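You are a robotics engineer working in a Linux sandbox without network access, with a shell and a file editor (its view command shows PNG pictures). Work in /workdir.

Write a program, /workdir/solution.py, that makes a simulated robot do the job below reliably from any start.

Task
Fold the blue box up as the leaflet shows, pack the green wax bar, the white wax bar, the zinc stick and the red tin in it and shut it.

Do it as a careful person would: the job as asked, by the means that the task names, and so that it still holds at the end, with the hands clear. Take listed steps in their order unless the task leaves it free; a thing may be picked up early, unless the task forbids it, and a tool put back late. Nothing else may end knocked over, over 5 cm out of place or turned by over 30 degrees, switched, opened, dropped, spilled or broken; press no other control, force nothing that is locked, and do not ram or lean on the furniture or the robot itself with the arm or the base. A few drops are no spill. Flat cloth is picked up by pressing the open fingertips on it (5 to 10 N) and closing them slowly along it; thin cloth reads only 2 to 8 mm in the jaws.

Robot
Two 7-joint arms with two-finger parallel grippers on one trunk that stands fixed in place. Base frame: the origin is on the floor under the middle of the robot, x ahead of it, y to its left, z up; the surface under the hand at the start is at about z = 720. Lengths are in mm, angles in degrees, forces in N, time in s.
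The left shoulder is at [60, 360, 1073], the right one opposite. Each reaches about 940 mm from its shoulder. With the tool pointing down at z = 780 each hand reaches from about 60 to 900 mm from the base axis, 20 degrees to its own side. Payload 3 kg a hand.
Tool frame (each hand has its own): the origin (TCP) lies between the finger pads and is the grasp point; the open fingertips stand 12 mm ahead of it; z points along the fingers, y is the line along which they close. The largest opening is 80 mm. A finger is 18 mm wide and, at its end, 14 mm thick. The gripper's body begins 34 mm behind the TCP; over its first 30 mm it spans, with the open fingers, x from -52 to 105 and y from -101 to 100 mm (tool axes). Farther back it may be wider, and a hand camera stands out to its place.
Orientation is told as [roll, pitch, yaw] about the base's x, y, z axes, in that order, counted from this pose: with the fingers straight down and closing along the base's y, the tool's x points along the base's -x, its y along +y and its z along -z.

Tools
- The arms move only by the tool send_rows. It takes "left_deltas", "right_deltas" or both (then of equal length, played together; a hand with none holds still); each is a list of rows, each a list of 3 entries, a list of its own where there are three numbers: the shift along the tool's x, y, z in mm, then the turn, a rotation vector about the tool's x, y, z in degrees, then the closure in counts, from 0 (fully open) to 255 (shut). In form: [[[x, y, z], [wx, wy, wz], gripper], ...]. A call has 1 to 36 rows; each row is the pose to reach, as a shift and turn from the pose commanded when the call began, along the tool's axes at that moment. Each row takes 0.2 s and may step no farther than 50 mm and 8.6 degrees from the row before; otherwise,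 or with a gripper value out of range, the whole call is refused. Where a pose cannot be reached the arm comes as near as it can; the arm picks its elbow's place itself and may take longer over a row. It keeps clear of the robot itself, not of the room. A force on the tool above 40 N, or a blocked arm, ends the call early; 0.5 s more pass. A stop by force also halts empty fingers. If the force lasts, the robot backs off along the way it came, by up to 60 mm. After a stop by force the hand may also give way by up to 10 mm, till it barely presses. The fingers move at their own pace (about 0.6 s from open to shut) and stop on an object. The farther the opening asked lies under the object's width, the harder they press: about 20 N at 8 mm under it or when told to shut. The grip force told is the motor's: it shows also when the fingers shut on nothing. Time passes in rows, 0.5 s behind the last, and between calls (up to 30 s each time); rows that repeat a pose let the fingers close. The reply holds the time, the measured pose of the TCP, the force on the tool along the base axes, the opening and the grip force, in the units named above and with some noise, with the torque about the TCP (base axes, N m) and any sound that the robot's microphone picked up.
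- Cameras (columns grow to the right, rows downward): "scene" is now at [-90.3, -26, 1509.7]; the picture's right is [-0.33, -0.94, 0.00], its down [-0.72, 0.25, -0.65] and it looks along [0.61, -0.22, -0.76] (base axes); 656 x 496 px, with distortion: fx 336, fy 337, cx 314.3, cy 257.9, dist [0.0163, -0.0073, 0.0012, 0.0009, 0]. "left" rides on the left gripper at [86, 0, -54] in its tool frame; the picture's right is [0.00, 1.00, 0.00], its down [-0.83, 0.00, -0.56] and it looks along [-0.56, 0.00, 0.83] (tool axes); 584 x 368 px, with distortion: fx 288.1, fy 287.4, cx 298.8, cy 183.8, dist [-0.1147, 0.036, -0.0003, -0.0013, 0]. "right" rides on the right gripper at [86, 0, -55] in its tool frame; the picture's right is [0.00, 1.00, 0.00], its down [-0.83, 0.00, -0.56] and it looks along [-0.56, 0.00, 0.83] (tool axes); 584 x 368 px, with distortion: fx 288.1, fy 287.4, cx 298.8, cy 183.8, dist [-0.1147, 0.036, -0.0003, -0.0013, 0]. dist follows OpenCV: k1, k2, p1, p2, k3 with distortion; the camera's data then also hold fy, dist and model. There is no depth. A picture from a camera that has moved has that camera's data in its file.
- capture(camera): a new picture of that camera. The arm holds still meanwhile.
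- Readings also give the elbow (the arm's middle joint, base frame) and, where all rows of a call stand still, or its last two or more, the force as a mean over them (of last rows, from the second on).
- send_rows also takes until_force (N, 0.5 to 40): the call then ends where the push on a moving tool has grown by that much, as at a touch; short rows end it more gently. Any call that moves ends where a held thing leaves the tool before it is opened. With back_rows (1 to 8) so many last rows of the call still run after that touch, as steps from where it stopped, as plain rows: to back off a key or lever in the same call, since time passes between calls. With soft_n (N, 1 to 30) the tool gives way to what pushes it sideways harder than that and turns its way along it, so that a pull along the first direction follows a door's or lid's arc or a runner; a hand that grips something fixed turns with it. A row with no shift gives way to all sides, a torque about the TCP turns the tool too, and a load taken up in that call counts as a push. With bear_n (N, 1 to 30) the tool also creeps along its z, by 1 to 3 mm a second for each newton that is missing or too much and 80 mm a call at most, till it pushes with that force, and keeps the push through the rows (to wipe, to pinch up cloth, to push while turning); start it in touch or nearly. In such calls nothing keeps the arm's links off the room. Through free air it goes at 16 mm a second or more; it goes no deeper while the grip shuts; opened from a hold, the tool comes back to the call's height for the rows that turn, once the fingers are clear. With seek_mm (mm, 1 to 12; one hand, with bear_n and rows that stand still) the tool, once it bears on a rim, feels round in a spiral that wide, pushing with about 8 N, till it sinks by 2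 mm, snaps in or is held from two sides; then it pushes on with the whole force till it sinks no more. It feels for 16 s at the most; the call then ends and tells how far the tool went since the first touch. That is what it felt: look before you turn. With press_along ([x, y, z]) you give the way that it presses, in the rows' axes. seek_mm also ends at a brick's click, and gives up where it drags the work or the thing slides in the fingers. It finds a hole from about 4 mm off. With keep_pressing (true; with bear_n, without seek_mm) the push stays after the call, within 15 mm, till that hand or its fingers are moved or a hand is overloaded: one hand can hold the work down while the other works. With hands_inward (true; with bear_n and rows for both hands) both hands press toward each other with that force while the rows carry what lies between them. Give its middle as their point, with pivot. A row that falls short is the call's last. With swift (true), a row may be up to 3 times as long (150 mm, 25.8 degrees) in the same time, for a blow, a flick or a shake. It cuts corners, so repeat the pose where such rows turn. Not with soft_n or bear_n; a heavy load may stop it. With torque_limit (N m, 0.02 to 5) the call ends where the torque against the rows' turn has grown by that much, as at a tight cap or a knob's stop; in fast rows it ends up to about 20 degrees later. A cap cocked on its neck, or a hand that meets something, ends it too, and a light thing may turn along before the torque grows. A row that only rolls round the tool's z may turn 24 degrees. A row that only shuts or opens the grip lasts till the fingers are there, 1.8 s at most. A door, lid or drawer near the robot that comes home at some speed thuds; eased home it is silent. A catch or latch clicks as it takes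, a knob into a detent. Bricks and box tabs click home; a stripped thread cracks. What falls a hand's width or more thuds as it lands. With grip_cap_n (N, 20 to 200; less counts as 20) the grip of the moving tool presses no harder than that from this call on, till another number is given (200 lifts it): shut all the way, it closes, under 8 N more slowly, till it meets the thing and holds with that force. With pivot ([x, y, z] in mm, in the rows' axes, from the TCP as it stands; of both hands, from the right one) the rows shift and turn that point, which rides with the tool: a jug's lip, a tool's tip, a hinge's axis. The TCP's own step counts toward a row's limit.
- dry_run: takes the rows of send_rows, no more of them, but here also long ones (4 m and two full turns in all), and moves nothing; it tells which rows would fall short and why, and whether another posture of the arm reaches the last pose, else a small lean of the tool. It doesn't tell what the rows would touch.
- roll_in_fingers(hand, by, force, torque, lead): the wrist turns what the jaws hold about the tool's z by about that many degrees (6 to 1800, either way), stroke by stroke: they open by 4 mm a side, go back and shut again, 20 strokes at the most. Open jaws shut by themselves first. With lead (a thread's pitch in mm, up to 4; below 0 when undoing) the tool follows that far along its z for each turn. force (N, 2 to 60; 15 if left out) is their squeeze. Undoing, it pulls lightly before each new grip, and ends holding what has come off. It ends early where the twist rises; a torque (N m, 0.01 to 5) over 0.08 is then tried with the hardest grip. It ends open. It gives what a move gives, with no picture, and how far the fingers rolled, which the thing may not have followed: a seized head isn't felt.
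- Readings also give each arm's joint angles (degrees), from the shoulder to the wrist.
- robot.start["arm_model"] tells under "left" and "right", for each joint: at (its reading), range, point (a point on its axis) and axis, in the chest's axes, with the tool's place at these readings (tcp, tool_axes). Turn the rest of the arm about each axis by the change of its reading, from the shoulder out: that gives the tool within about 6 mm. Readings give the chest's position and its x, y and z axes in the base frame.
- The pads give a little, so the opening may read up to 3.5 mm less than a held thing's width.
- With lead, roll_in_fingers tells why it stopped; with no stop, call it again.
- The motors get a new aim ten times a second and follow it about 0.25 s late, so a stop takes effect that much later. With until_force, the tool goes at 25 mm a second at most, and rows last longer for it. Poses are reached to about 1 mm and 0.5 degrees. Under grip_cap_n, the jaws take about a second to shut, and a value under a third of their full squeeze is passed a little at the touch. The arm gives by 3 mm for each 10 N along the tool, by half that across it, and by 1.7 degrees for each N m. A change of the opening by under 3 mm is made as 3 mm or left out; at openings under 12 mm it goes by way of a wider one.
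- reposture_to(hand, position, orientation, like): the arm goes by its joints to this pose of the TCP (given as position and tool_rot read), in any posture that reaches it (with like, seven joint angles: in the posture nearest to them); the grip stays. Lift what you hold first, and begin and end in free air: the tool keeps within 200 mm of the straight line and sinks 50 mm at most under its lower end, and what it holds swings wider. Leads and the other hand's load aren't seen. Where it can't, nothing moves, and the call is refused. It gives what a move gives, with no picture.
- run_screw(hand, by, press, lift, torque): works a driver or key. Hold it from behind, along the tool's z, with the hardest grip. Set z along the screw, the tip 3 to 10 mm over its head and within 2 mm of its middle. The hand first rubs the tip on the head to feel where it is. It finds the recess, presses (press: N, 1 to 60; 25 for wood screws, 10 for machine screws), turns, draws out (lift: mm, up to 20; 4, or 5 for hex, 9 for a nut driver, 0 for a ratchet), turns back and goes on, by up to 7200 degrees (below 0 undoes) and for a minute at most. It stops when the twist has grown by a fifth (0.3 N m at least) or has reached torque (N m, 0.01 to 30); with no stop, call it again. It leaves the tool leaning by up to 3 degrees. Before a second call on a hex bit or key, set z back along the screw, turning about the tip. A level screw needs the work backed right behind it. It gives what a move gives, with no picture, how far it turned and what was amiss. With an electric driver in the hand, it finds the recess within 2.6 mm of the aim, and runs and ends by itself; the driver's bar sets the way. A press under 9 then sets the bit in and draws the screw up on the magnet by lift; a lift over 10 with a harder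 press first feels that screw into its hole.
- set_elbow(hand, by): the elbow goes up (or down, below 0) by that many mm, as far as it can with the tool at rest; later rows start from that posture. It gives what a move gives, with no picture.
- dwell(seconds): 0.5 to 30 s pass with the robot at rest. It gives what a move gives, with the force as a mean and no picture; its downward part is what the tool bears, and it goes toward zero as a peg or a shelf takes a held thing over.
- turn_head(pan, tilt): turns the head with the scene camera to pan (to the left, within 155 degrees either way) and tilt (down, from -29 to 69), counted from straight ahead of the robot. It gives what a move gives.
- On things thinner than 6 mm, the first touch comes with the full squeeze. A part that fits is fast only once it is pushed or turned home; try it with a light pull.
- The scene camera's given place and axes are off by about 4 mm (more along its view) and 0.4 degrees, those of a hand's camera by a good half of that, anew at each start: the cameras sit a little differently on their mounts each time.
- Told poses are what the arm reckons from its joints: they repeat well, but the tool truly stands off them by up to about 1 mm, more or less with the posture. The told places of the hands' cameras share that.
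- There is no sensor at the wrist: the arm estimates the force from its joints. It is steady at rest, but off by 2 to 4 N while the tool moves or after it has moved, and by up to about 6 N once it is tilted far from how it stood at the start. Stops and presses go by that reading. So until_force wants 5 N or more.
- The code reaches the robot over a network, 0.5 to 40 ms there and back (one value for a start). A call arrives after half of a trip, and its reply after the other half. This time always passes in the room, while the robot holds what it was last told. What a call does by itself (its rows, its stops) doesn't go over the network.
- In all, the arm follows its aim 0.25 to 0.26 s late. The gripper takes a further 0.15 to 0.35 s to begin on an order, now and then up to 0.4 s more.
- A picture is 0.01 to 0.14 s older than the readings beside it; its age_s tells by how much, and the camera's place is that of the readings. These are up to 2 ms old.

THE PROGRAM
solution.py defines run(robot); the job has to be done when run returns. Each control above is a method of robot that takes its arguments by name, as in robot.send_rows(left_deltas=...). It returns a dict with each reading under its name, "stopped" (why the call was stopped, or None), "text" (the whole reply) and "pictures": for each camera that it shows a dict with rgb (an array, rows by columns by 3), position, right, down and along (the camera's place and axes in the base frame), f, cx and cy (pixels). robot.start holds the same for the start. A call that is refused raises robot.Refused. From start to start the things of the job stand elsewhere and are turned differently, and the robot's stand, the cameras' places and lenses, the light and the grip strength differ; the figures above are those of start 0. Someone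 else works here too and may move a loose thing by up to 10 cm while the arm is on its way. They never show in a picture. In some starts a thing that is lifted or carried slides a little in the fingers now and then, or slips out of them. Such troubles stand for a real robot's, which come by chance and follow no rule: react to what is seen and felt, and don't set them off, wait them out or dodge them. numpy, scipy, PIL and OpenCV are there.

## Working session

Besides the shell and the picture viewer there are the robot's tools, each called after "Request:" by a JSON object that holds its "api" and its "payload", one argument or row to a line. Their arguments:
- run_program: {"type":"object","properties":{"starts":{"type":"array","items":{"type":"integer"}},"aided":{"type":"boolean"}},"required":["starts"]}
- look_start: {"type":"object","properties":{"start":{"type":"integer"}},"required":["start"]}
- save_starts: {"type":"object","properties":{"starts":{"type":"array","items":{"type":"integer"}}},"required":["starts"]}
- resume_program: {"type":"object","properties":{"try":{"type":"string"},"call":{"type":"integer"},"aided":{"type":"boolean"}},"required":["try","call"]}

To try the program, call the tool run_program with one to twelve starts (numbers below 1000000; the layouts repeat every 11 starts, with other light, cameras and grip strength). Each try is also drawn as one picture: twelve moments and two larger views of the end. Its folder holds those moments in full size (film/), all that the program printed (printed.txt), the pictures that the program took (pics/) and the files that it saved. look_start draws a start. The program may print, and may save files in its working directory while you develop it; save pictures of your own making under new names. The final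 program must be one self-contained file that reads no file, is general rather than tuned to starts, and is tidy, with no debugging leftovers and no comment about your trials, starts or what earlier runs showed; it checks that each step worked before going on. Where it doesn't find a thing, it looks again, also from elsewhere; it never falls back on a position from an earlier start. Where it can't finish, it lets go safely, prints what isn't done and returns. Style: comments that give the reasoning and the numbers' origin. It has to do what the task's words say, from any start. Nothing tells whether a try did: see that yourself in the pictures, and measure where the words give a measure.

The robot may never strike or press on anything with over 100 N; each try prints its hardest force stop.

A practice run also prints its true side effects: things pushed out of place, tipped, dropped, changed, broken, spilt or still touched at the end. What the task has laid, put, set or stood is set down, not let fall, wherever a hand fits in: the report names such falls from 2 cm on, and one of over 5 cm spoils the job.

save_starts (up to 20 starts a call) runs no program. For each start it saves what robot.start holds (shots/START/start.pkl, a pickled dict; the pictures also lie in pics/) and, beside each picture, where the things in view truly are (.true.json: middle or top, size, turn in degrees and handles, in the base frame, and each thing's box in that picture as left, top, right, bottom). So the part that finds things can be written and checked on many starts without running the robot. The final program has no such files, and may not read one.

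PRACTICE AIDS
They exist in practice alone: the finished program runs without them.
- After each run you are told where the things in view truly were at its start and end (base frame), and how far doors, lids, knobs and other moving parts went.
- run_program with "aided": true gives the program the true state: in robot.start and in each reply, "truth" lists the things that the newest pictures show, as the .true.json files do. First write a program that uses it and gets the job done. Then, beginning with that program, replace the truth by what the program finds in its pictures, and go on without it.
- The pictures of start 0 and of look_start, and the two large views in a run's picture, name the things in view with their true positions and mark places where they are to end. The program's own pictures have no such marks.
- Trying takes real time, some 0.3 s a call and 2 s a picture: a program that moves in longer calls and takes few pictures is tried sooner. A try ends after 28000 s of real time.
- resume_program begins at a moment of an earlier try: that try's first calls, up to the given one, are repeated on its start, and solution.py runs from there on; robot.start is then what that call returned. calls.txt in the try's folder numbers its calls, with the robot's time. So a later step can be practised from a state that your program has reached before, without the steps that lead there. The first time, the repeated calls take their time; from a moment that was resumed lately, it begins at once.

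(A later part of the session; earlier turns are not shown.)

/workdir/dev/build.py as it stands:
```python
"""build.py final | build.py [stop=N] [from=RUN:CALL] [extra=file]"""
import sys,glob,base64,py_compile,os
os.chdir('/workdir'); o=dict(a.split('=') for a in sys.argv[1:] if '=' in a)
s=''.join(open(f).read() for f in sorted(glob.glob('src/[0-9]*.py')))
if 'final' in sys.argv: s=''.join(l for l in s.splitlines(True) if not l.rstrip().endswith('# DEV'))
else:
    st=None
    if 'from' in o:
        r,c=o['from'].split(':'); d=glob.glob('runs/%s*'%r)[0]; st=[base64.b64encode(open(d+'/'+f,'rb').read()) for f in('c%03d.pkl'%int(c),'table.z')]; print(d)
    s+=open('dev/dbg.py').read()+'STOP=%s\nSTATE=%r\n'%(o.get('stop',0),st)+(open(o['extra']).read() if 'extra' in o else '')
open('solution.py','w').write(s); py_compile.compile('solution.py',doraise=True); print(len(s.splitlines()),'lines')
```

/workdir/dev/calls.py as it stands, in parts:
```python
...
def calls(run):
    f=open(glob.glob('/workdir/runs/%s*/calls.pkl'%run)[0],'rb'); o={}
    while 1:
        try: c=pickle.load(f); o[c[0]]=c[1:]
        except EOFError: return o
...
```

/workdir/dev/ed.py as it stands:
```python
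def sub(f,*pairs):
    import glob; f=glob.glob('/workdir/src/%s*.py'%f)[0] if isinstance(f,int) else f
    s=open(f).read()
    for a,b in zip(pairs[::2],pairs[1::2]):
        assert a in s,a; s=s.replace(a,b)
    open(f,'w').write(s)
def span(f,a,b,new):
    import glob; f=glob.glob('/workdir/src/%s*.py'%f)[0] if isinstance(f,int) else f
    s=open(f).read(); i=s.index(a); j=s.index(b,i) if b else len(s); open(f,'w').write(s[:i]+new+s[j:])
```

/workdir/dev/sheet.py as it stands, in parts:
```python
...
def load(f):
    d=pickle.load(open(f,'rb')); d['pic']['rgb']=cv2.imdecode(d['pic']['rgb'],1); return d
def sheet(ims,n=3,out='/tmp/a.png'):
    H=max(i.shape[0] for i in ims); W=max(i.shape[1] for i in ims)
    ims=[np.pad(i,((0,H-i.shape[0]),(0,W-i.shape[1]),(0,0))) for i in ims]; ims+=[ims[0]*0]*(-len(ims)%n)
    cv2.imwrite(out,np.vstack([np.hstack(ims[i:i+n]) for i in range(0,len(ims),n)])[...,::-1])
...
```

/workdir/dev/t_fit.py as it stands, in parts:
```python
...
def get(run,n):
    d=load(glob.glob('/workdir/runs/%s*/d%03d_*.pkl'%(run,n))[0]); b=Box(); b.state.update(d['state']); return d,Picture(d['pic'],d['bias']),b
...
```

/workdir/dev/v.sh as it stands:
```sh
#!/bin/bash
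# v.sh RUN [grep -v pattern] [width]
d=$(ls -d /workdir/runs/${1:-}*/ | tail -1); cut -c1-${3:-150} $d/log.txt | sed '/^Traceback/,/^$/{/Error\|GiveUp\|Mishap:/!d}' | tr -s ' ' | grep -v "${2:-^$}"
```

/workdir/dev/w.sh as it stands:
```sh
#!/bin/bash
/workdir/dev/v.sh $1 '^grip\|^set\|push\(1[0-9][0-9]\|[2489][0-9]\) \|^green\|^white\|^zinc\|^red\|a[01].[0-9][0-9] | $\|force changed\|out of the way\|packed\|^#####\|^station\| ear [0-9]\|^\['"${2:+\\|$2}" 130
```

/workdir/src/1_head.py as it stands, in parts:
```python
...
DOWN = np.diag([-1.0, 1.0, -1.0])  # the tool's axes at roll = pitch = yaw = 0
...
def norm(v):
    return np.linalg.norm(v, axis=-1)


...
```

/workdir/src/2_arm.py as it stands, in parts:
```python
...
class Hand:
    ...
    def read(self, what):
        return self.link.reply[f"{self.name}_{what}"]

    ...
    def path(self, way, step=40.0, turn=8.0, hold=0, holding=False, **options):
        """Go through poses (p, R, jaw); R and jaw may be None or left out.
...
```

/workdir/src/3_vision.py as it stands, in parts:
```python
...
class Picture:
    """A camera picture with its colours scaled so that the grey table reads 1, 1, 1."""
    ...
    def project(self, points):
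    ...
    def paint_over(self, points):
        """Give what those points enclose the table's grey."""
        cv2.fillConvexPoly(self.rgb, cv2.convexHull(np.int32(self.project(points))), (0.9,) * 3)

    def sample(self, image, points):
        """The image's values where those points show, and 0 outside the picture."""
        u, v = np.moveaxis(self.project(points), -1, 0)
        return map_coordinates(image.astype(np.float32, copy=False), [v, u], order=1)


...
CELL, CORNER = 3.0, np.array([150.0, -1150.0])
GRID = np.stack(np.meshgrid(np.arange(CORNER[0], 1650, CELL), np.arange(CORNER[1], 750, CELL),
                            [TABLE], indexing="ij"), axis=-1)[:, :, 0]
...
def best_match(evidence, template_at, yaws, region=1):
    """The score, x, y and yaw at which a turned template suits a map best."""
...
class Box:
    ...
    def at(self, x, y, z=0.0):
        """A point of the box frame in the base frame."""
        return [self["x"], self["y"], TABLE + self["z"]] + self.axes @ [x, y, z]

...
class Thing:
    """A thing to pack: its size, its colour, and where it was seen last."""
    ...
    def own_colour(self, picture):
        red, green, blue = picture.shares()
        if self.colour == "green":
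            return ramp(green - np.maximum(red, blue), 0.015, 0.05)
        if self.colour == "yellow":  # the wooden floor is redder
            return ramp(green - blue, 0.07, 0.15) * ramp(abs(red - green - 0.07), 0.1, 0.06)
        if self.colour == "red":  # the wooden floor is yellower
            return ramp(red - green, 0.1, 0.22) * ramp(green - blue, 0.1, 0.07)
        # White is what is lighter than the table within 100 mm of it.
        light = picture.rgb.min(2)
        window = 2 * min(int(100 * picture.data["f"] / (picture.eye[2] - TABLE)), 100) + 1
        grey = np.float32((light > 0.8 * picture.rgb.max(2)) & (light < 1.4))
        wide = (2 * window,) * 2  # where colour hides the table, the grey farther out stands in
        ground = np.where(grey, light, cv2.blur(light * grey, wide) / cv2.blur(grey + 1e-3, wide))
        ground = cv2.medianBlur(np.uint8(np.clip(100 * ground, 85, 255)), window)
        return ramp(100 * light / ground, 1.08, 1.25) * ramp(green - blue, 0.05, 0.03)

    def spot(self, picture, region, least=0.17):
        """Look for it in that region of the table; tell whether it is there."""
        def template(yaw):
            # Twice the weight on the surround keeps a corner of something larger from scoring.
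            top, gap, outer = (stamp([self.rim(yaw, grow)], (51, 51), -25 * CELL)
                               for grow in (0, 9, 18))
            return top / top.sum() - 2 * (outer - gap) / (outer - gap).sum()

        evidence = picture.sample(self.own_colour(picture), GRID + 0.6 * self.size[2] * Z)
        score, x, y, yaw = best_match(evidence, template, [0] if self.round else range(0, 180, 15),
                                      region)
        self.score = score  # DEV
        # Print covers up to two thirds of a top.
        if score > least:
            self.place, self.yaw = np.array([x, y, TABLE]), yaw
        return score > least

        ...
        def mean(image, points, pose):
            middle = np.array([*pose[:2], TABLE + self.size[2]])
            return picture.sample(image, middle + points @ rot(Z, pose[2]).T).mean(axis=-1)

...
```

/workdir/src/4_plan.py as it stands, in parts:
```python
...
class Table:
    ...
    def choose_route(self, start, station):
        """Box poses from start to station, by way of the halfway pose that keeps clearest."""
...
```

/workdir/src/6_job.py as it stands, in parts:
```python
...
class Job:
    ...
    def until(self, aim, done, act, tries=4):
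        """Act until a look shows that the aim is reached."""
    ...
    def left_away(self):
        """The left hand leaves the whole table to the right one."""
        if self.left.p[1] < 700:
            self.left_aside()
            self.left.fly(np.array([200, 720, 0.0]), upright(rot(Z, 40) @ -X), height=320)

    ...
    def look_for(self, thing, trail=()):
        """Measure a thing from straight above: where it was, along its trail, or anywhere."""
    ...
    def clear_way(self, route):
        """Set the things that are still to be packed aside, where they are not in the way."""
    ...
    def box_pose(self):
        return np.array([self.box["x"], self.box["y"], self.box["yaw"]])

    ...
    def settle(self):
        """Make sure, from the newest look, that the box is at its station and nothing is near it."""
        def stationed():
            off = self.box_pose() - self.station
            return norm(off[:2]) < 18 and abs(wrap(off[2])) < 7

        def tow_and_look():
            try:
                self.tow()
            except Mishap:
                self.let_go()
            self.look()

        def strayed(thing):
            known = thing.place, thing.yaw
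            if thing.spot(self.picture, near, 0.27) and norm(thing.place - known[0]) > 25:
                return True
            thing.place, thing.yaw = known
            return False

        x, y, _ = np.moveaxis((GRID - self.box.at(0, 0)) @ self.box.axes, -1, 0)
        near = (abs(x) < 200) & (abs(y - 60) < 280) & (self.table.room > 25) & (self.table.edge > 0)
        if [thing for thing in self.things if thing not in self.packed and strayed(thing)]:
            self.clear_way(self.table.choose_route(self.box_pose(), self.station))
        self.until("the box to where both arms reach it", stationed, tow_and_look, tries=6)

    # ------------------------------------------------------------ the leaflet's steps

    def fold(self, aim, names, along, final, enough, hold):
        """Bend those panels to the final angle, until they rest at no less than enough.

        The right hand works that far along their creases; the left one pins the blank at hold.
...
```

```bash
cd /workdir && dev/v.sh 085 'roll \| push' | sed -n '1,42p'; echo ...; dev/v.sh 085 'roll ' | sed -n '/^look 286/,$p'; ls runs/085_start1 | grep -c .; ls runs/085_start1/d2[89]* runs/085_start1/d3*
```

```text
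##### find the box and the things call 0 t0
station [ 500. -270. 179.] bias [-1.1 1.5 -0.5] head error [2.3 8.3 0. ]
##### raise the sides call 8 t17
green 10 0.64 (-189 -163)
== the green wax bar out of the way t20
grip 46.8 19.1
set green wax bar short 0.3 46.8
green 24 0.65 (-429 -146)
white 26 0.58 (-316 -185)
== the white wax bar out of the way t44
grip 47.0 18.4
set white wax bar short 0.4 47.0
white 40 0.58 (-416 -267)
zinc 42 0.67 (225 30)
== the zinc stick out of the way t75
grip 26.0 19.0
set zinc stick short 0.3 26.0
zinc 57 0.68 (-518 -211)
red t 59 0.35 (230 151)
== the red tin out of the way t110
grip 46.2 18.3
set red tin short 0.8 46.2
red t 74 0.34 (-288 -240)
look 77 a0.92 BEl-3 BEr-5 | [540 -422 -114]
== the sides upright t144
== the box to where both arms reach it t144
 ! 83 row 9 (right): the force passed its limit at 40 N
look 88 a0.92 | [531 -394 -129]
== the box to where both arms reach it t168
 towed 94 r -4 -63 16 F 1 7 15 w76 [497 -274 179]
look 100 a0.92 | 
 bite 107 r -91 45 14 F 1 1 28 w74 [495 -273 179]
 lifted 1 111 r -83 45 27 F -1 1 25 w68 Sl41
look 119 a0.87 Sl15 | Sl20
 bite 127 r 91 45 13 F 1 0 28 w73 [497 -273 179]
 lifted 1 131 r 85 45 26 F 4 -1 22 w65 Sr40
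look 139 a0.88 Sr15 | [495 -273 179] Sr19
 over 0.2 158 r -78 45 28 F -5 0 10 w0 Sl152 FEl-41 BEl-41
 over -0.3 170 r 78 45 28 F 10 -0 12 w0 Sr149 FEr-32 BEr-33
look 180 a0.97 Sl90 Sr89 FEl-19 FEr-16 BEl-21 BEr-17 | Sr89 BEl-19 BEr-15
##### fold the front ears in call 180 t355
look 182 a0.99 | 
...
look 286 a0.99 F86 T85 I96 | 
== the front wall rolled over and locked t556
white 289 0.34 (92 -141) ERR [ -62.7 -199.9 -80.8]
== the white wax bar out of the way t562
grip 38.0 0.1
MISHAP the jaws did not get the white wax bar | carry
white 300 0.35 (93 -141) ERR [ -63.7 -199.4 -80.7]
== the white wax bar out of the way t577
grip 38.0 0.0
MISHAP the jaws did not get the white wax bar | carry
white 311 0.35 (92 -146) ERR [ -63.4 -194.6 -80.4]
== the white wax bar out of the way t592
grip 38.0 0.1
MISHAP the jaws did not get the white wax bar | carry
white 322 0.36 (82 -148) ERR [ -53.3 -192.8 99.9]
== the white wax bar out of the way t607
grip 38.0 0.0
MISHAP the jaws did not get the white wax bar | carry
white 333 0.34 (92 -149) ERR [ -62.8 -191.5 -80.2]
 raise GiveUp(f"could not get {aim}")
<run_path>.GiveUp: could not get the white wax bar out of the way
61
runs/085_start1/d286_hand.pkl
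runs/085_start1/d289_hand.pkl
runs/085_start1/d300_hand.pkl
runs/085_start1/d311_hand.pkl
runs/085_start1/d322_hand.pkl
runs/085_start1/d333_hand.pkl
```

```bash
cd /workdir && cat dev/t_fit.py; cat dev/calls.py; cat dev/frc.py; cat dev/t_thing.py
```

```text
import sys,time,re; sys.path.insert(0,'/workdir/dev'); from sheet import *
for f in ('1_head','3_vision'): exec(open('/workdir/src/%s.py'%f).read())
src=open('/workdir/dev/dbg.py').read(); exec(src[src.index('class _D'):src.index('class Spy')])
def get(run,n):
    d=load(glob.glob('/workdir/runs/%s*/d%03d_*.pkl'%(run,n))[0]); b=Box(); b.state.update(d['state']); return d,Picture(d['pic'],d['bias']),b
def show(d,P,b): print('a%.2f [%.1f %.1f %.1f]'%(b.agreement(P),b['x'],b['y'],wrap(b['yaw']))+_ang(b.state.get),'| true',_tr(d['truth']))
def over(d,P,b,k=2):
    im=cv2.resize(d['pic']['rgb'],None,fx=k,fy=k,interpolation=cv2.INTER_CUBIC); m=np.uint8(cv2.resize(b.render(P),None,fx=k,fy=k)>.5); im[cv2.morphologyEx(m,cv2.MORPH_GRADIENT,np.ones((2,2)))>0]=255,0,0; return im
import pickle,glob,sys,numpy as np
def calls(run):
    f=open(glob.glob('/workdir/runs/%s*/calls.pkl'%run)[0],'rb'); o={}
    while 1:
        try: c=pickle.load(f); o[c[0]]=c[1:]
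        except EOFError: return o
if __name__=='__main__':
    C=calls(sys.argv[1])
    for n in map(int,sys.argv[2:]):
        k,kw,*r=C[n]; h='left' if 'left_deltas' in kw else 'right'; print(n,k,{a:b for a,b in kw.items() if 'deltas' not in a},' '.join('(%.1f %.1f %.1f|%.1f|%.0f)'%(*a,b[0],80-g*80/255) for a,b,g in kw.get(h+'_deltas',[])))
        if r: r=r[0]; print('   t',r['time'],*(r[h+'_'+q] for q in('position','tool_rot','contact_force','gripper_width','gripper_force')),r['stopped'])
import sys; sys.path.insert(0,'/workdir/dev')
from calls import calls
exec(open('/workdir/src/1_head.py').read())
np.set_printoptions(precision=1,suppress=True,linewidth=200)
C=calls(sys.argv[1]); h=sys.argv[2]; c=None
for n in range(int(sys.argv[3]),int(sys.argv[4])+1):
    k,kw,r=C[n]; T={t['name'].replace('blue box ',''):t for t in r.get('truth') or []}; b=T['blue box']
    if c is None: c=np.array([*b['centre'][:2],720]); A=rot(Z,b['yaw']); print(np.round(r.get(h+'_joint angles',[])))
    if h+'_position' not in r: continue
    print(n,(r[h+'_position']-c)@A,'rot',r[h+'_tool_rot'][:2],'F',r[h+'_contact_force']@A,r[h+'_gripper_width'],r[h+'_gripper_force'],'box',((b['centre']-c)@A)[:2],'row',np.array(kw.get(h+'_deltas',[[[]]])[-1][0]))
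exec(open('/workdir/dev/t_fit.py').read())
TH=[Thing("green wax bar", (75, 48, 24), "green"),Thing("white wax bar", (75, 48, 24), "white"),Thing("zinc stick", (70, 27, 26), "yellow"),Thing("red tin", (48, 48, 22), "red")]
out={}
for f in sorted(sum((glob.glob('/workdir/runs/%s*/d*_hand.pkl'%r) for r in sys.argv[1:]),[])):
    d=load(f); P=None
    for th in TH:
        t=d['truth'].get(th.name)
        if t and norm(np.array(d['pic']['position'][:2])-t['centre'][:2])<50:
            P=P or Picture(d['pic'],d['bias']); ok=th.spot(P,norm(GRID-t['centre'])<150)
            if ok: th.measure(P)
            e=norm(th.place[:2]-t['centre'][:2]) if ok else 99; a=abs(wrap(th.yaw-t['yaw']))*(not th.round)
            out.setdefault((th.name,t['centre'][2]>733.5),[]).append((e,a,-th.margin,-th.score))
            if e>3 or a>3: print(f[-28:],th.name,'%.1f %.0f m%.2f s%.2f'%(e,a,th.margin,th.score))
for k,v in out.items(): print(k,len(v),'worst err,yaw,-margin,-score',np.max(v,0).round(2))
```

```bash
cd /workdir && cat dev/sheet.py; python3 - <<'E'
exec(open('dev/t_fit.py').read())
ims=[]
W=Thing("white wax bar", (75, 48, 24), "white")
for n in (286,289):
    d,P,b=get('085',n); ims.append(d['pic']['rgb']); ims.append(np.repeat(np.uint8(255*W.own_colour(P))[...,None],3,2))
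import PIL.Image as I
I.fromarray(np.vstack([np.hstack(ims[:2]),np.hstack(ims[2:])])).save('/tmp/a.png')
E
python3 dev/frc.py 085 right 79 85
```

```text
import pickle,cv2,numpy as np,glob,sys
def load(f):
    d=pickle.load(open(f,'rb')); d['pic']['rgb']=cv2.imdecode(d['pic']['rgb'],1); return d
def sheet(ims,n=3,out='/tmp/a.png'):
    H=max(i.shape[0] for i in ims); W=max(i.shape[1] for i in ims)
    ims=[np.pad(i,((0,H-i.shape[0]),(0,W-i.shape[1]),(0,0))) for i in ims]; ims+=[ims[0]*0]*(-len(ims)%n)
    cv2.imwrite(out,np.vstack([np.hstack(ims[i:i+n]) for i in range(0,len(ims),n)])[...,::-1])
if __name__=='__main__': sheet([load(f)['pic']['rgb'] for f in sys.argv[1:]])
[ -49.   10.   42.  137.    0.   57. -163.]
79 [  0.6 -65.4 169.7] rot [-0.2, -21.8] F [-1.2 -1.2  0.4] 76.0 0.0 box [0. 0.] row []
80 [  0.5 -65.9  25.9] rot [-0.2, -21.8] F [-0.8 -1.8  1. ] 76.0 0.1 box [0. 0.] row [ 54.1   0.  134. ]
81 [  0.7 -66.   16.3] rot [-0.1, -21.8] F [ 0.1 -1.8  4.7] 76.0 0.0 box [0. 0.] row [3.7 0.  9.3]
82 [  0.6 -65.6  15.8] rot [-0.1, -21.8] F [ 0.8 -4.  13.3] 76.0 0.0 box [0. 0.] row [1.5 0.3 3.6]
83 [-45.9 -82.2  17.1] rot [1.0, -21.6] F [-0.3 -2.1  1.7] 76.0 0.1 box [-21.9 -19.6] row [ -51.3 -185.3   20.7]
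84 [-45.9 -82.1  19. ] rot [0.9, -21.6] F [ 0.5 -1.9  0.5] 76.0 0.2 box [-21.9 -19.6] row [-0.7  0.  -1.9]
85 [-45.9 -82.2  18.9] rot [0.9, -21.6] F [ 0.5 -2.1  0.6] 80.0 0.0 box [-21.9 -19.6] row [0. 0. 0.]
```

View /tmp/a.png

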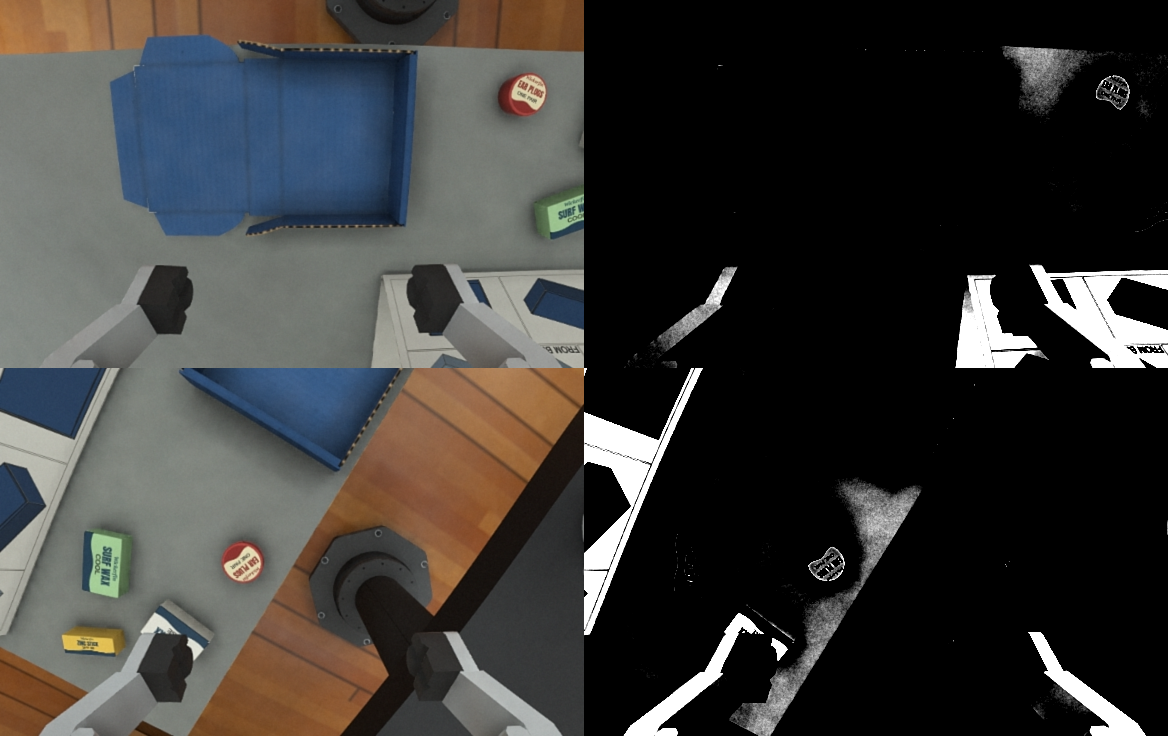

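```bash
cd /workdir && python3 - <<'E'
import sys; sys.path.insert(0,'dev')
from calls import calls
import numpy as np
C=calls('085')
for n in (79,82,83,90,92,93,94):
    k,kw,r=C[n]; print(n,k,np.round(r['right_joint angles']),r['right_position'],r['right_tool_rot'],r['right_elbow'],r['time'],len(kw.get('right_deltas',[])))
print(C[83][2]['text'][:600])
print([ (np.round(a,1).tolist(),np.round(b,1).tolist()) for a,b,g in C[83][1]['right_deltas'][:11]])
E
```

```text
79 reposture_to [ -49.   10.   42.  137.    0.   57. -163.] [480.0, -395.9, 889.7] [-0.2, -21.8, 156.4] [175.0, -408.8, 1375.1] 154.3 0
82 send_rows [ -40.   34.   29.  134.  -19.   39. -152.] [479.8, -395.9, 735.8] [-0.1, -21.8, 156.3] [268.7, -481.9, 1291.9] 158.8 3
83 send_rows [ -37.   34.   31.  136.  -11.   33. -136.] [483.6, -346.6, 737.1] [1.0, -21.6, 138.2] [273.8, -469.2, 1293.9] 161.1 22
90 reposture_to [ -49.    8.   45.  140.    9.   53. -150.] [479.8, -353.2, 889.8] [0.0, -22.0, 140.7] [170.0, -397.1, 1378.0] 172.9 0
92 send_rows [ -39.   35.   32.  137.  -12.   33. -139.] [480.6, -353.0, 736.0] [0.0, -22.0, 140.6] [271.9, -476.9, 1293.1] 176.4 6
93 send_rows [ -39.   35.   32.  136.  -12.   33. -139.] [480.5, -352.9, 735.8] [0.0, -22.1, 140.6] [271.8, -477.0, 1292.0] 177.7 4
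94 send_rows [-23.  38.  35. 141.  12.   3. -94.] [505.1, -207.1, 736.5] [0.6, -21.5, 86.2] [306.1, -414.9, 1281.0] 182.4 21
time: 161.1
left_position: [409.9, 329.9, 1040.2]
left_tool_rot: [-0.2, -0.1, 0.1]
left_contact_force: [1.4, 0.5, 0.0]
left_torque: [-0.13, 0.19, 0.14]
left_gripper_width: 80.0
left_gripper_force: 0.0
left_joint angles: [-0.5, -33.7, 5.2, 155.8, 3.6, 57.8, 2.1]
left_elbow: [-47.0, 351.9, 1382.0]
right_position: [483.6, -346.6, 737.1]
right_tool_rot: [1.0, -21.6, 138.2]
right_contact_force: [-1.8, 1.1, 1.7]
right_torque: [-0.24, -0.24, 0.06]
right_gripper_width: 76.0
right_gripper_force: 0.1
right_joint angles: [-37.0, 34.3, 30.7, 136.3, -10.8, 32.8, -136.5]
right_elbow: [273.8, -469.2, 1293.9]
[([0.0, 0.0, 0.0], [0.0, 0.0, 0.0]), ([-2.3, -7.3, 0.9], [1.3, 0.0, 3.1]), ([-4.7, -14.6, 1.9], [2.5, 0.0, 6.2]), ([-6.9, -20.1, 2.8], [3.2, -0.0, 8.0]), ([-9.2, -25.6, 3.7], [3.9, -0.0, 9.7]), ([-13.4, -36.7, 5.4], [5.3, 0.0, 13.1]), ([-17.4, -47.7, 7.0], [6.7, 0.0, 16.6]), ([-21.1, -58.5, 8.5], [8.1, -0.0, 20.1]), ([-24.7, -69.3, 10.0], [9.5, 0.0, 23.5]), ([-27.9, -80.0, 11.3], [10.9, 0.0, 27.0]), ([-31.0, -90.5, 12.5], [12.3, 0.0, 30.4])]
```

View /workdir/runs/085_start1/film.png

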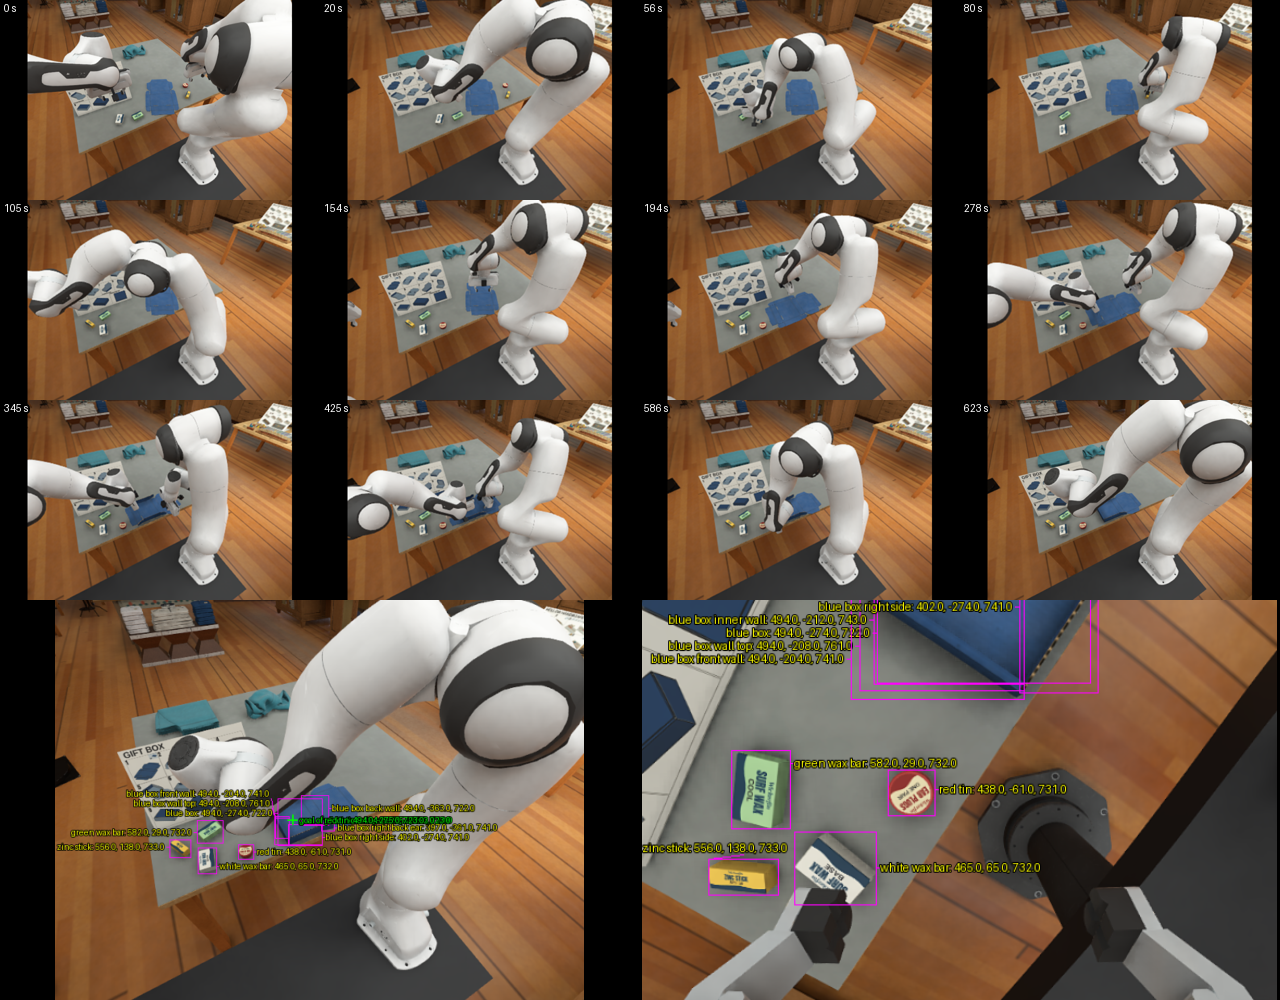

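```bash
cd /workdir && cat > dev/t_false.py <<'E'
# true and false scores of spot() in every hand picture of some runs
exec(open('/workdir/dev/t_fit.py').read())
import zlib
TH=[Thing("green wax bar", (75, 48, 24), "green"),Thing("white wax bar", (75, 48, 24), "white"),Thing("zinc stick", (70, 27, 26), "yellow"),Thing("red tin", (48, 48, 22), "red")]
sel=[TH[int(k)] for k in sys.argv[1]]; res={}
from calls import calls
for r in sys.argv[2:]:
    D=glob.glob('/workdir/runs/%s*'%r)[0]; edge,room=pickle.loads(zlib.decompress(open(D+'/table.z','rb').read())); C=calls(r)
    for f in sorted(glob.glob(D+'/d*_hand.pkl')):
        d=load(f); n=int(f[-12:-9]); P=Picture(d['pic'],d['bias']); rep=C[n-1][2]
        if 'right_position' not in rep: continue
        R=Rotation.from_euler('xyz',rep['right_tool_rot'],degrees=True).as_matrix()@DOWN; p=np.array(rep['right_position'])
        for k in(-1,1): P.paint_over(p+[[x,k*y,z] for x in(-11,11) for y,z in((38,6),(57,6),(74,-34),(38,-34))]@R.T)
        for th in sel:
            known=[t for m in range(1,n+1) for t in C[m][2].get('truth') or [] if t['name']==th.name]
            if not known: continue
            c=np.array(known[-1]['centre']); table=(edge>0)&(room>10); under=norm(GRID[...,:2]-P.eye[:2])<330
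            th.spot(P,table&under&(norm(GRID-c)>60),0); res.setdefault((th.name,'false'),[]).append((round(float(th.score),2),r,n,th.place[:2].tolist() if th.place is not None else 0))
            if norm(c[:2]-P.eye[:2])<80:
                th.spot(P,norm(GRID-c)<30,0); res.setdefault((th.name,'true'),[]).append((round(float(th.score),2),r,n))
for k,v in res.items(): print(k,len(v),sorted(v,reverse=k[1]=='false')[:6])
E
(timeout 280 python3 dev/t_false.py 1 085 081 > /tmp/f1.txt &  timeout 280 python3 dev/t_false.py 1 080 078 > /tmp/f2.txt; wait); cat /tmp/f1.txt /tmp/f2.txt
python3 - <<'E'
exec(open('dev/ed.py').read())
sub(3,'(light > 0.8 * picture.rgb.max(2)) & (light < 1.4))','(light > 0.8 * picture.rgb.max(2)) & (abs(light - 1.05) < 0.35))')
E
(timeout 280 python3 dev/t_false.py 1 085 081 > /tmp/f1.txt &  timeout 280 python3 dev/t_false.py 1 080 078 > /tmp/f2.txt; wait); cat /tmp/f1.txt /tmp/f2.txt
```

```text
('white wax bar', 'false') 84 [(0.64, '081', 6, [477.0, -631.0]), (0.6, '081', 659, [579.0, -142.0]), (0.44, '081', 73, [744.0, 113.0]), (0.4, '085', 57, [813.0, 221.0]), (0.4, '081', 614, [744.0, 113.0]), (0.39, '085', 40, [756.0, 221.0])]
('white wax bar', 'true') 18 [(0.42, '081', 659), (0.56, '081', 593), (0.57, '081', 608), (0.57, '081', 612), (0.57, '081', 633), (0.58, '081', 26)]
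('white wax bar', 'false') 84 [(0.59, '081', 659, [579.0, -142.0]), (0.52, '081', 6, [477.0, -631.0]), (0.44, '081', 73, [744.0, 116.0]), (0.4, '081', 614, [744.0, 113.0]), (0.39, '081', 555, [855.0, 242.0]), (0.38, '081', 40, [855.0, 242.0])]
('white wax bar', 'true') 18 [(0.43, '081', 659), (0.55, '081', 593), (0.56, '081', 608), (0.56, '081', 612), (0.56, '081', 630), (0.56, '081', 633)]Traceback (most recent call last):
  File "/workdir/dev/t_false.py", line 15, in <module>
    known=[t for m in range(1,n+1) for t in C[m][2].get('truth') or [] if t['name']==th.name]
                                            ~^^^
KeyError: 1
Traceback (most recent call last):
  File "/workdir/dev/t_false.py", line 15, in <module>
    known=[t for m in range(1,n+1) for t in C[m][2].get('truth') or [] if t['name']==th.name]
                                            ~^^^
KeyError: 1
```

```bash
cd /workdir && sed -i 's/for m in range(1,n+1) for t/for m in range(1,n+1) if m in C for t/' dev/t_false.py && cat > /tmp/w.py <<'E'
exec(open('dev/t_fit.py').read())
from calls import calls
ims=[]
W=Thing("white wax bar", (75, 48, 24), "white")
for a in sys.argv[1:]:
    r,n,x,y=a.split(','); n=int(n)
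    d,P,b=get(r,n); rep=calls(r)[n-1][2]
    R=Rotation.from_euler('xyz',rep['right_tool_rot'],degrees=True).as_matrix()@DOWN; p=np.array(rep['right_position'])
    for k in(-1,1): P.paint_over(p+[[x_,k*y_,z] for x_ in(-11,11) for y_,z in((38,6),(57,6),(74,-34),(38,-34))]@R.T)
    m=np.repeat(np.uint8(255*W.own_colour(P))[...,None],3,2); im=d['pic']['rgb'].copy()
    u=tuple(int(v) for v in P.project(np.array([float(x),float(y),734])))
    for i in (im,m): cv2.circle(i,u,30,(255,0,0),1)
    ims+=[im,m]
sheet(ims,2)
E
python3 /tmp/w.py 081,6,477,-631 081,659,579,-142 081,73,744,116
```

```text
(no output)
```

View /tmp/a.png

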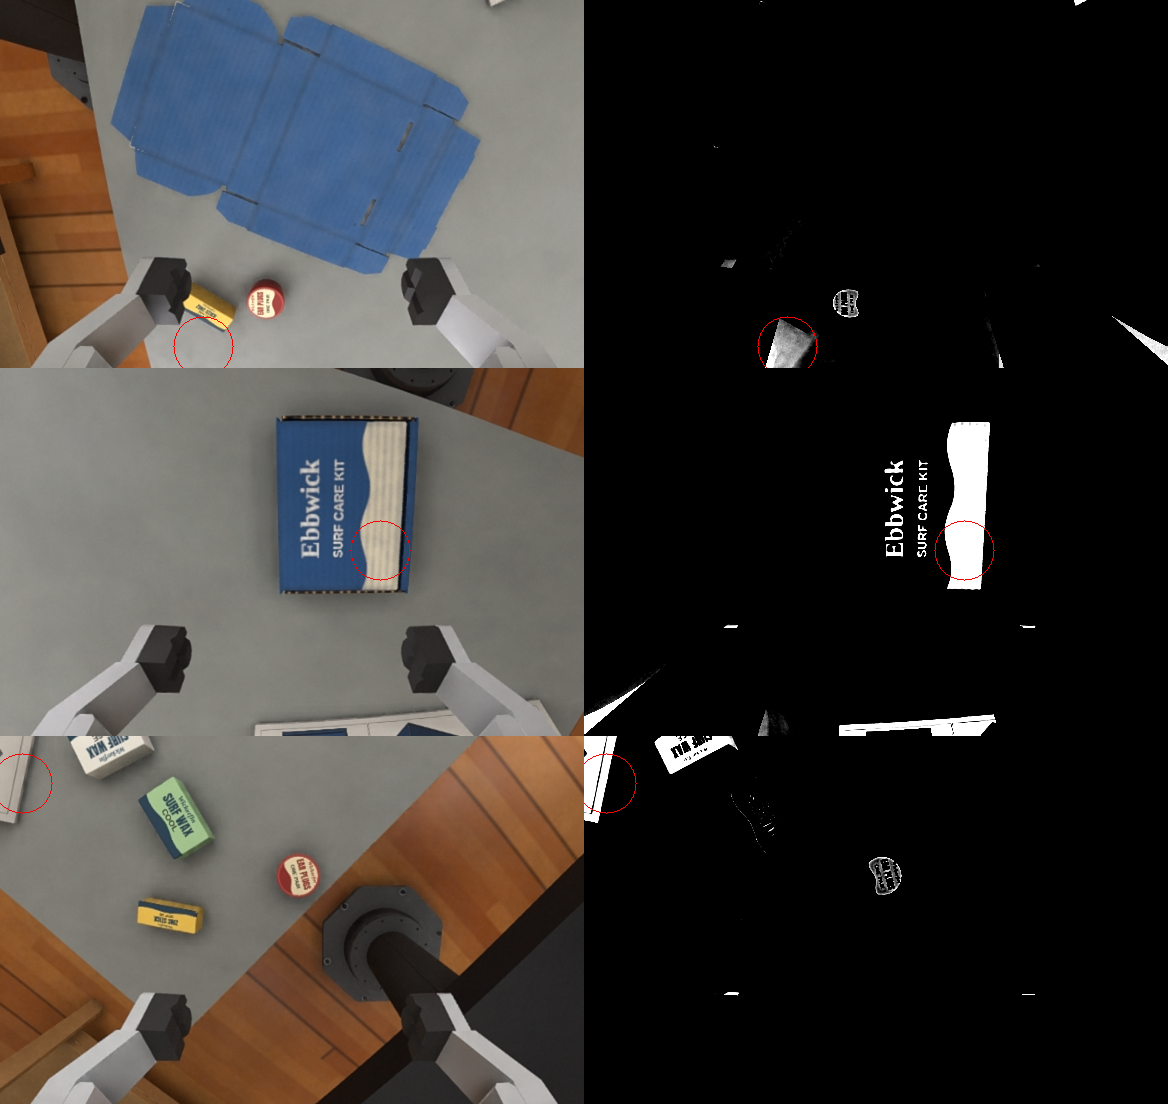

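```bash
cd /workdir && python3 - <<'E'
exec(open('dev/ed.py').read())
sub(3,'''        """Give what those points enclose the table's grey."""
        cv2.fillConvexPoly(self.rgb, cv2.convexHull(np.int32(self.project(points))), (0.9,) * 3)
''','''        """Black out what those points enclose."""
        cv2.fillConvexPoly(self.rgb, cv2.convexHull(np.int32(self.project(points))), (0.1,) * 3)
''','''        evidence = picture.sample(self.own_colour(picture), GRID + 0.6 * self.size[2] * Z)
        score, x, y, yaw = best_match(evidence, template, [0] if self.round else range(0, 180, 15),
                                      region)
''','''        level = GRID + 0.6 * self.size[2] * Z
        # Each top has print near its middle, which a bright patch of table has not.
        light = picture.sample(cv2.blur(picture.rgb.mean(2), (2, 2)), level)
        contrast = cv2.morphologyEx(light, cv2.MORPH_GRADIENT, np.ones((9, 9)))
        score, x, y, yaw = best_match(picture.sample(self.own_colour(picture), level), template,
                                      [0] if self.round else range(0, 180, 15),
                                      region & (contrast > 0.15))
        self.contrast = contrast[tuple(np.int32(((x, y) - CORNER) / CELL))]  # DEV
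''')
span(6,'        def strayed(thing):','        self.until("the box to where','''        x, y, _ = np.moveaxis((GRID - self.box.at(0, 0)) @ self.box.axes, -1, 0)
        near = (abs(x) < 200) & (abs(y - 60) < 280) & (self.table.room > 25) & (self.table.edge > 0)
        picture = self.picture
        for thing in self.things:
            seen = Thing(thing.name, thing.size, thing.colour)
            if (thing not in self.packed and seen.spot(picture, near, 0.27)
                    and norm(seen.place - thing.place) > 25):
                self.left_away()
                self.look_for(thing, [seen.place])
                self.clear_way(self.table.choose_route(self.box_pose(), self.station))
''')
E
cat dev/t_scene.py; ls shots | wc -l
(timeout 280 python3 dev/t_false.py 1 085 081 > /tmp/f1.txt &  timeout 280 python3 dev/t_false.py 1 080 078 > /tmp/f2.txt; wait); cat /tmp/f1.txt /tmp/f2.txt
```

```text
exec(open('/workdir/dev/t_fit.py').read())
TH=[Thing("green wax bar", (75, 48, 24), "green"),Thing("white wax bar", (75, 48, 24), "white"),Thing("zinc stick", (70, 27, 26), "yellow"),Thing("red tin", (48, 48, 22), "red")]
o=[]
for f in sorted(glob.glob('/workdir/runs/067*/d*_scene*.pkl')):
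    d=load(f); P=Picture(d['pic']); th=TH[1]; t=d['truth'].get(th.name)
    if t: th.spot(P,norm(GRID-t['centre'])<30); o.append(round(float(th.score),2))
print(o)
11
('white wax bar', 'false') 84 [(0.59, '081', 659, [579.0, -142.0]), (0.44, '081', 73, [744.0, 116.0]), (0.4, '081', 614, [744.0, 113.0]), (0.38, '081', 555, [852.0, 242.0]), (0.38, '081', 40, [855.0, 242.0]), (0.35, '085', 40, [759.0, 221.0])]
('white wax bar', 'true') 18 [(0.43, '081', 659), (0.55, '081', 593), (0.55, '081', 630), (0.56, '081', 608), (0.56, '081', 612), (0.56, '081', 633)]
('white wax bar', 'false') 74 [(0.6, '080', 749, [585.0, -148.0]), (0.25, '080', 583, [834.0, 44.0]), (0.25, '080', 570, [834.0, 44.0]), (0.25, '080', 40, [834.0, 44.0]), (0.24, '080', 625, [732.0, 230.0]), (0.22, '080', 57, [732.0, 230.0])]
('white wax bar', 'true') 19 [(0.39, '080', 749), (0.55, '080', 40), (0.55, '080', 585), (0.56, '080', 26), (0.56, '080', 570), (0.56, '080', 601)]
```

```bash
cd /workdir && cat > dev/t_scene.py <<'E'
exec(open('/workdir/dev/t_fit.py').read())
TH=[Thing("green wax bar", (75, 48, 24), "green"),Thing("white wax bar", (75, 48, 24), "white"),Thing("zinc stick", (70, 27, 26), "yellow"),Thing("red tin", (48, 48, 22), "red")]
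o={}
for f in sorted(glob.glob('/workdir/runs/067*/d*_scene*.pkl')+glob.glob('/workdir/runs/0[789]*/d*_scene*.pkl')+glob.glob('/workdir/runs/1*/d*_scene*.pkl')):
    d=load(f); P=Picture(d['pic'])
    for th in TH:
        t=d['truth'].get(th.name)
        if t: th.spot(P,norm(GRID-t['centre'])<30); o.setdefault(th.name,[]).append((round(float(th.score),2),round(float(th.contrast),2)))
for k,v in o.items(): print(k,len(v),sorted(v)[:5],sorted(c for _,c in v)[:5])
E
timeout 500 python3 dev/t_scene.py; python3 dev/build.py from=085:286
```

```text
green wax bar 30 [(0.51, 0.48), (0.52, 0.75), (0.52, 0.76), (0.52, 0.77), (0.52, 0.77)] [0.45, 0.47, 0.48, 0.48, 0.49]
white wax bar 30 [(0.38, 0.72), (0.44, 0.91), (0.53, 0.58), (0.55, 0.88), (0.55, 0.88)] [0.49, 0.52, 0.52, 0.53, 0.53]
zinc stick 30 [(0.48, 0.5), (0.48, 0.85), (0.51, 0.66), (0.51, 0.66), (0.51, 0.66)] [0.29, 0.5, 0.57, 0.59, 0.59]
red tin 30 [(0.2, 0.54), (0.24, 0.47), (0.26, 0.56), (0.26, 0.57), (0.26, 0.58)] [0.47, 0.54, 0.56, 0.57, 0.57]
runs/085_start1
1630 lines
```

Request:
{"api": "resume_program", "payload": {
  "try": "085_start1",
  "call": 286,
  "aided": true
}}

```text
start 1: the program ran to its end; ended at 875 s after 166 calls; force stops 1, the hardest at 40 N; side effects: none; picture: runs/086_start1/film.png
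truly, at the start (base frame, mm): blue box middle [540.0, -422.0, 721.0], turned -114.0 degrees; green wax bar middle [469.0, -183.0, 732.0], turned 96.0 degrees; blue box inside top [541.0, -422.0, 723.0], turned -114.0 degrees; white wax bar middle [499.0, -59.0, 732.0], turned -29.0 degrees; zinc stick middle [477.0, -639.0, 733.0], turned 130.0 degrees; red tin middle [586.0, -694.0, 731.0], turned -2.0 degrees; blue box right front ear middle [412.0, -486.0, 721.0], turned to 0.0 degrees (shut 90.0, open 0.0); blue box right side middle [494.0, -523.0, 721.0], turned to 0.0 degrees (shut 90.0, open 0.0); blue box front wall middle [458.0, -386.0, 721.0], turned to -0.0 degrees (shut 90.0, open 0.0); blue box wall top middle [438.0, -376.0, 721.0], turned to -0.0 degrees (shut 90.0, open 0.0); blue box inner wall middle [417.0, -367.0, 721.0], turned to 0.0 degrees (shut 90.0, open 0.0); blue box right back ear middle [575.0, -559.0, 721.0], turned to 0.0 degrees (shut 90.0, open 0.0); blue box back wall middle [621.0, -458.0, 721.0], turned to -0.0 degrees (shut 90.0, open 0.0); blue box right lid wing middle [658.0, -586.0, 721.0], turned to 0.0 degrees (shut 90.0, open 0.0); blue box left front ear middle [503.0, -284.0, 721.0], turned to 0.0 degrees (shut 90.0, open 0.0); blue box left side middle [585.0, -320.0, 721.0], turned to 0.0 degrees (shut 90.0, open 0.0)
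truly, at the end (base frame, mm): blue box middle [491.0, -271.0, 722.0], turned -179.0 degrees; green wax bar middle [582.0, 29.0, 732.0], turned 109.0 degrees; blue box inside top [491.0, -273.0, 723.0], turned -179.0 degrees; white wax bar middle [465.0, 65.0, 732.0], turned -9.0 degrees; zinc stick middle [556.0, 138.0, 733.0], turned -151.0 degrees; red tin middle [438.0, -61.0, 731.0], turned 69.0 degrees; blue box right lid wing middle [406.0, -447.0, 736.0], turned to 93.0 degrees (shut 90.0, open 0.0); blue box right back ear middle [422.0, -337.0, 741.0], turned to 92.6 degrees (shut 90.0, open 0.0); blue box lid middle [492.0, -444.0, 722.0], turned to -0.0 degrees (shut 90.0, open 0.0); blue box back wall middle [491.0, -360.0, 722.0], turned to 0.0 degrees (shut 90.0, open 0.0); blue box right side middle [399.0, -272.0, 741.0], turned to 89.5 degrees (shut 90.0, open 0.0); blue box lid flap middle [493.0, -523.0, 722.0], turned to 0.1 degrees (shut 90.0, open 0.0); blue box left lid wing middle [579.0, -445.0, 736.0], turned to 92.6 degrees (shut 90.0, open 0.0); blue box left back ear middle [560.0, -336.0, 741.0], turned to 92.3 degrees (shut 90.0, open 0.0); blue box right front ear middle [423.0, -206.0, 741.0], turned to 89.5 degrees (shut 90.0, open 0.0); blue box wall top middle [490.0, -205.0, 761.0], turned to 88.4 degrees (shut 90.0, open 0.0)
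truly, parts that move: blue box right front ear turns from 90 (shut) to 0 (open) degrees: 0 at the start, -32.1 to 152.6 on the way, 89.5 at the end; blue box right side turns from 90 (shut) to 0 (open) degrees: 0 at the start, 0 to 149.2 on the way, 89.5 at the end; blue box front wall turns from 90 (shut) to 0 (open) degrees: -0 at the start, -0.1 to 91.6 on the way, 89.2 at the end; blue box wall top turns from 90 (shut) to 0 (open) degrees: -0 at the start, -0 to 98.1 on the way, 88.4 at the end; blue box inner wall turns from 90 (shut) to 0 (open) degrees: 0 at the start, -0.1 to 105.2 on the way, 90.5 at the end; blue box right back ear turns from 90 (shut) to 0 (open) degrees: 0 at the start, -32.7 to 157.4 on the way, 92.6 at the end; blue box back wall turns from 90 (shut) to 0 (open) degrees: -0 at the start, -0.5 to 1 on the way, 0 at the end; blue box right lid wing turns from 90 (shut) to 0 (open) degrees: 0 at the start, 0 to 155.8 on the way, 93 at the end
Getting the wings folded: a pose is out of the right arm's reach
Stopped: a pose is out of the right arm's reach. Not done: fold the wings, the flap and the back wall; pack the four things; shut the lid.
```

```bash
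cd /workdir; dev/w.sh 086 'roll \| push\|shut[0-9]' | head -120
```

```text
look 288 a1.00 Sl91 Sr90 FEl88 FEr87 F86 T85 I96 BEl-21 BEr-17 | [494 -274 -180] Sl90 Sr90 FEl90 FEr90 F89 T79 I99 BEl-19 BEr-15
== the front wall rolled over and locked t557
 wall top 296 l 0 -68 54 F 1 -2 23 w80 T88 I91
== the back ears folded in t579
 wall top 309 l -0 -69 57 F 2 -1 24 w80 
look 336 a0.96 BEl96 BEr96 | BEl92 BEr93
look 338 a0.97 Wr-4 | 
== the wings folded t651
 bite 345 r -80 163 14 F 0 -1 27 w72 [494 -274 180]
 lifted 0 349 r -71 163 23 F -1 2 25 w62 Wl12
look 357 a0.97 Wl10 | 
 bite 365 r -80 163 14 F -0 1 30 w72 
 lifted 0 369 r -71 163 24 F -3 0 23 w64 Wl55
look 377 a0.97 Wl21 | [488 -272 179] Wl30
 bite 385 r 78 163 13 F 1 -1 28 w74 [490 -271 180]
 lifted 1 389 r 72 163 24 F 2 -1 28 w69 Wr43
look 397 a0.94 ERR[ 0.4 -2.4 -0.3] Wr6 | 
 over -0.3 415 r -79 163 23 F -2 -1 4 w0 Wl156
 over -0.6 427 r 80 163 23 F 6 -1 3 w0 Wr156
 ! 429 right out of reach, approached as far as the arm can: row 2 (row 2: joint 6, 7 at its end (1 is at the shoulder); short b
 ! 432 right out of reach, approached as far as the arm can: row 1 (row 1: joint 6, 7 at its end (1 is at the shoulder); short b
 ! 435 right out of reach, approached as far as the arm can: row 1 (row 1: joint 6, 7 at its end (1 is at the shoulder); short b
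 ! 438 right out of reach, approached as far as the arm can: row 1 (row 1: joint 6, 7 at its end (1 is at the shoulder); short b
 ! 443 right out of reach, approached as far as the arm can: row 1 (row 1: joint 6, 7 at its end (1 is at the shoulder); short b
<run_path>.Mishap: a pose is out of the right arm's reach
 ! 446 right out of reach, approached as far as the arm can: row 1 (row 1: joint 6, 7 at its end (1 is at the shoulder); short b
 ! 449 right out of reach, approached as far as the arm can: row 1 (row 1: joint 6, 7 at its end (1 is at the shoulder); short b
 ! 452 right out of reach, approached as far as the arm can: row 1 (row 1: joint 6, 7 at its end (1 is at the shoulder); short b
```

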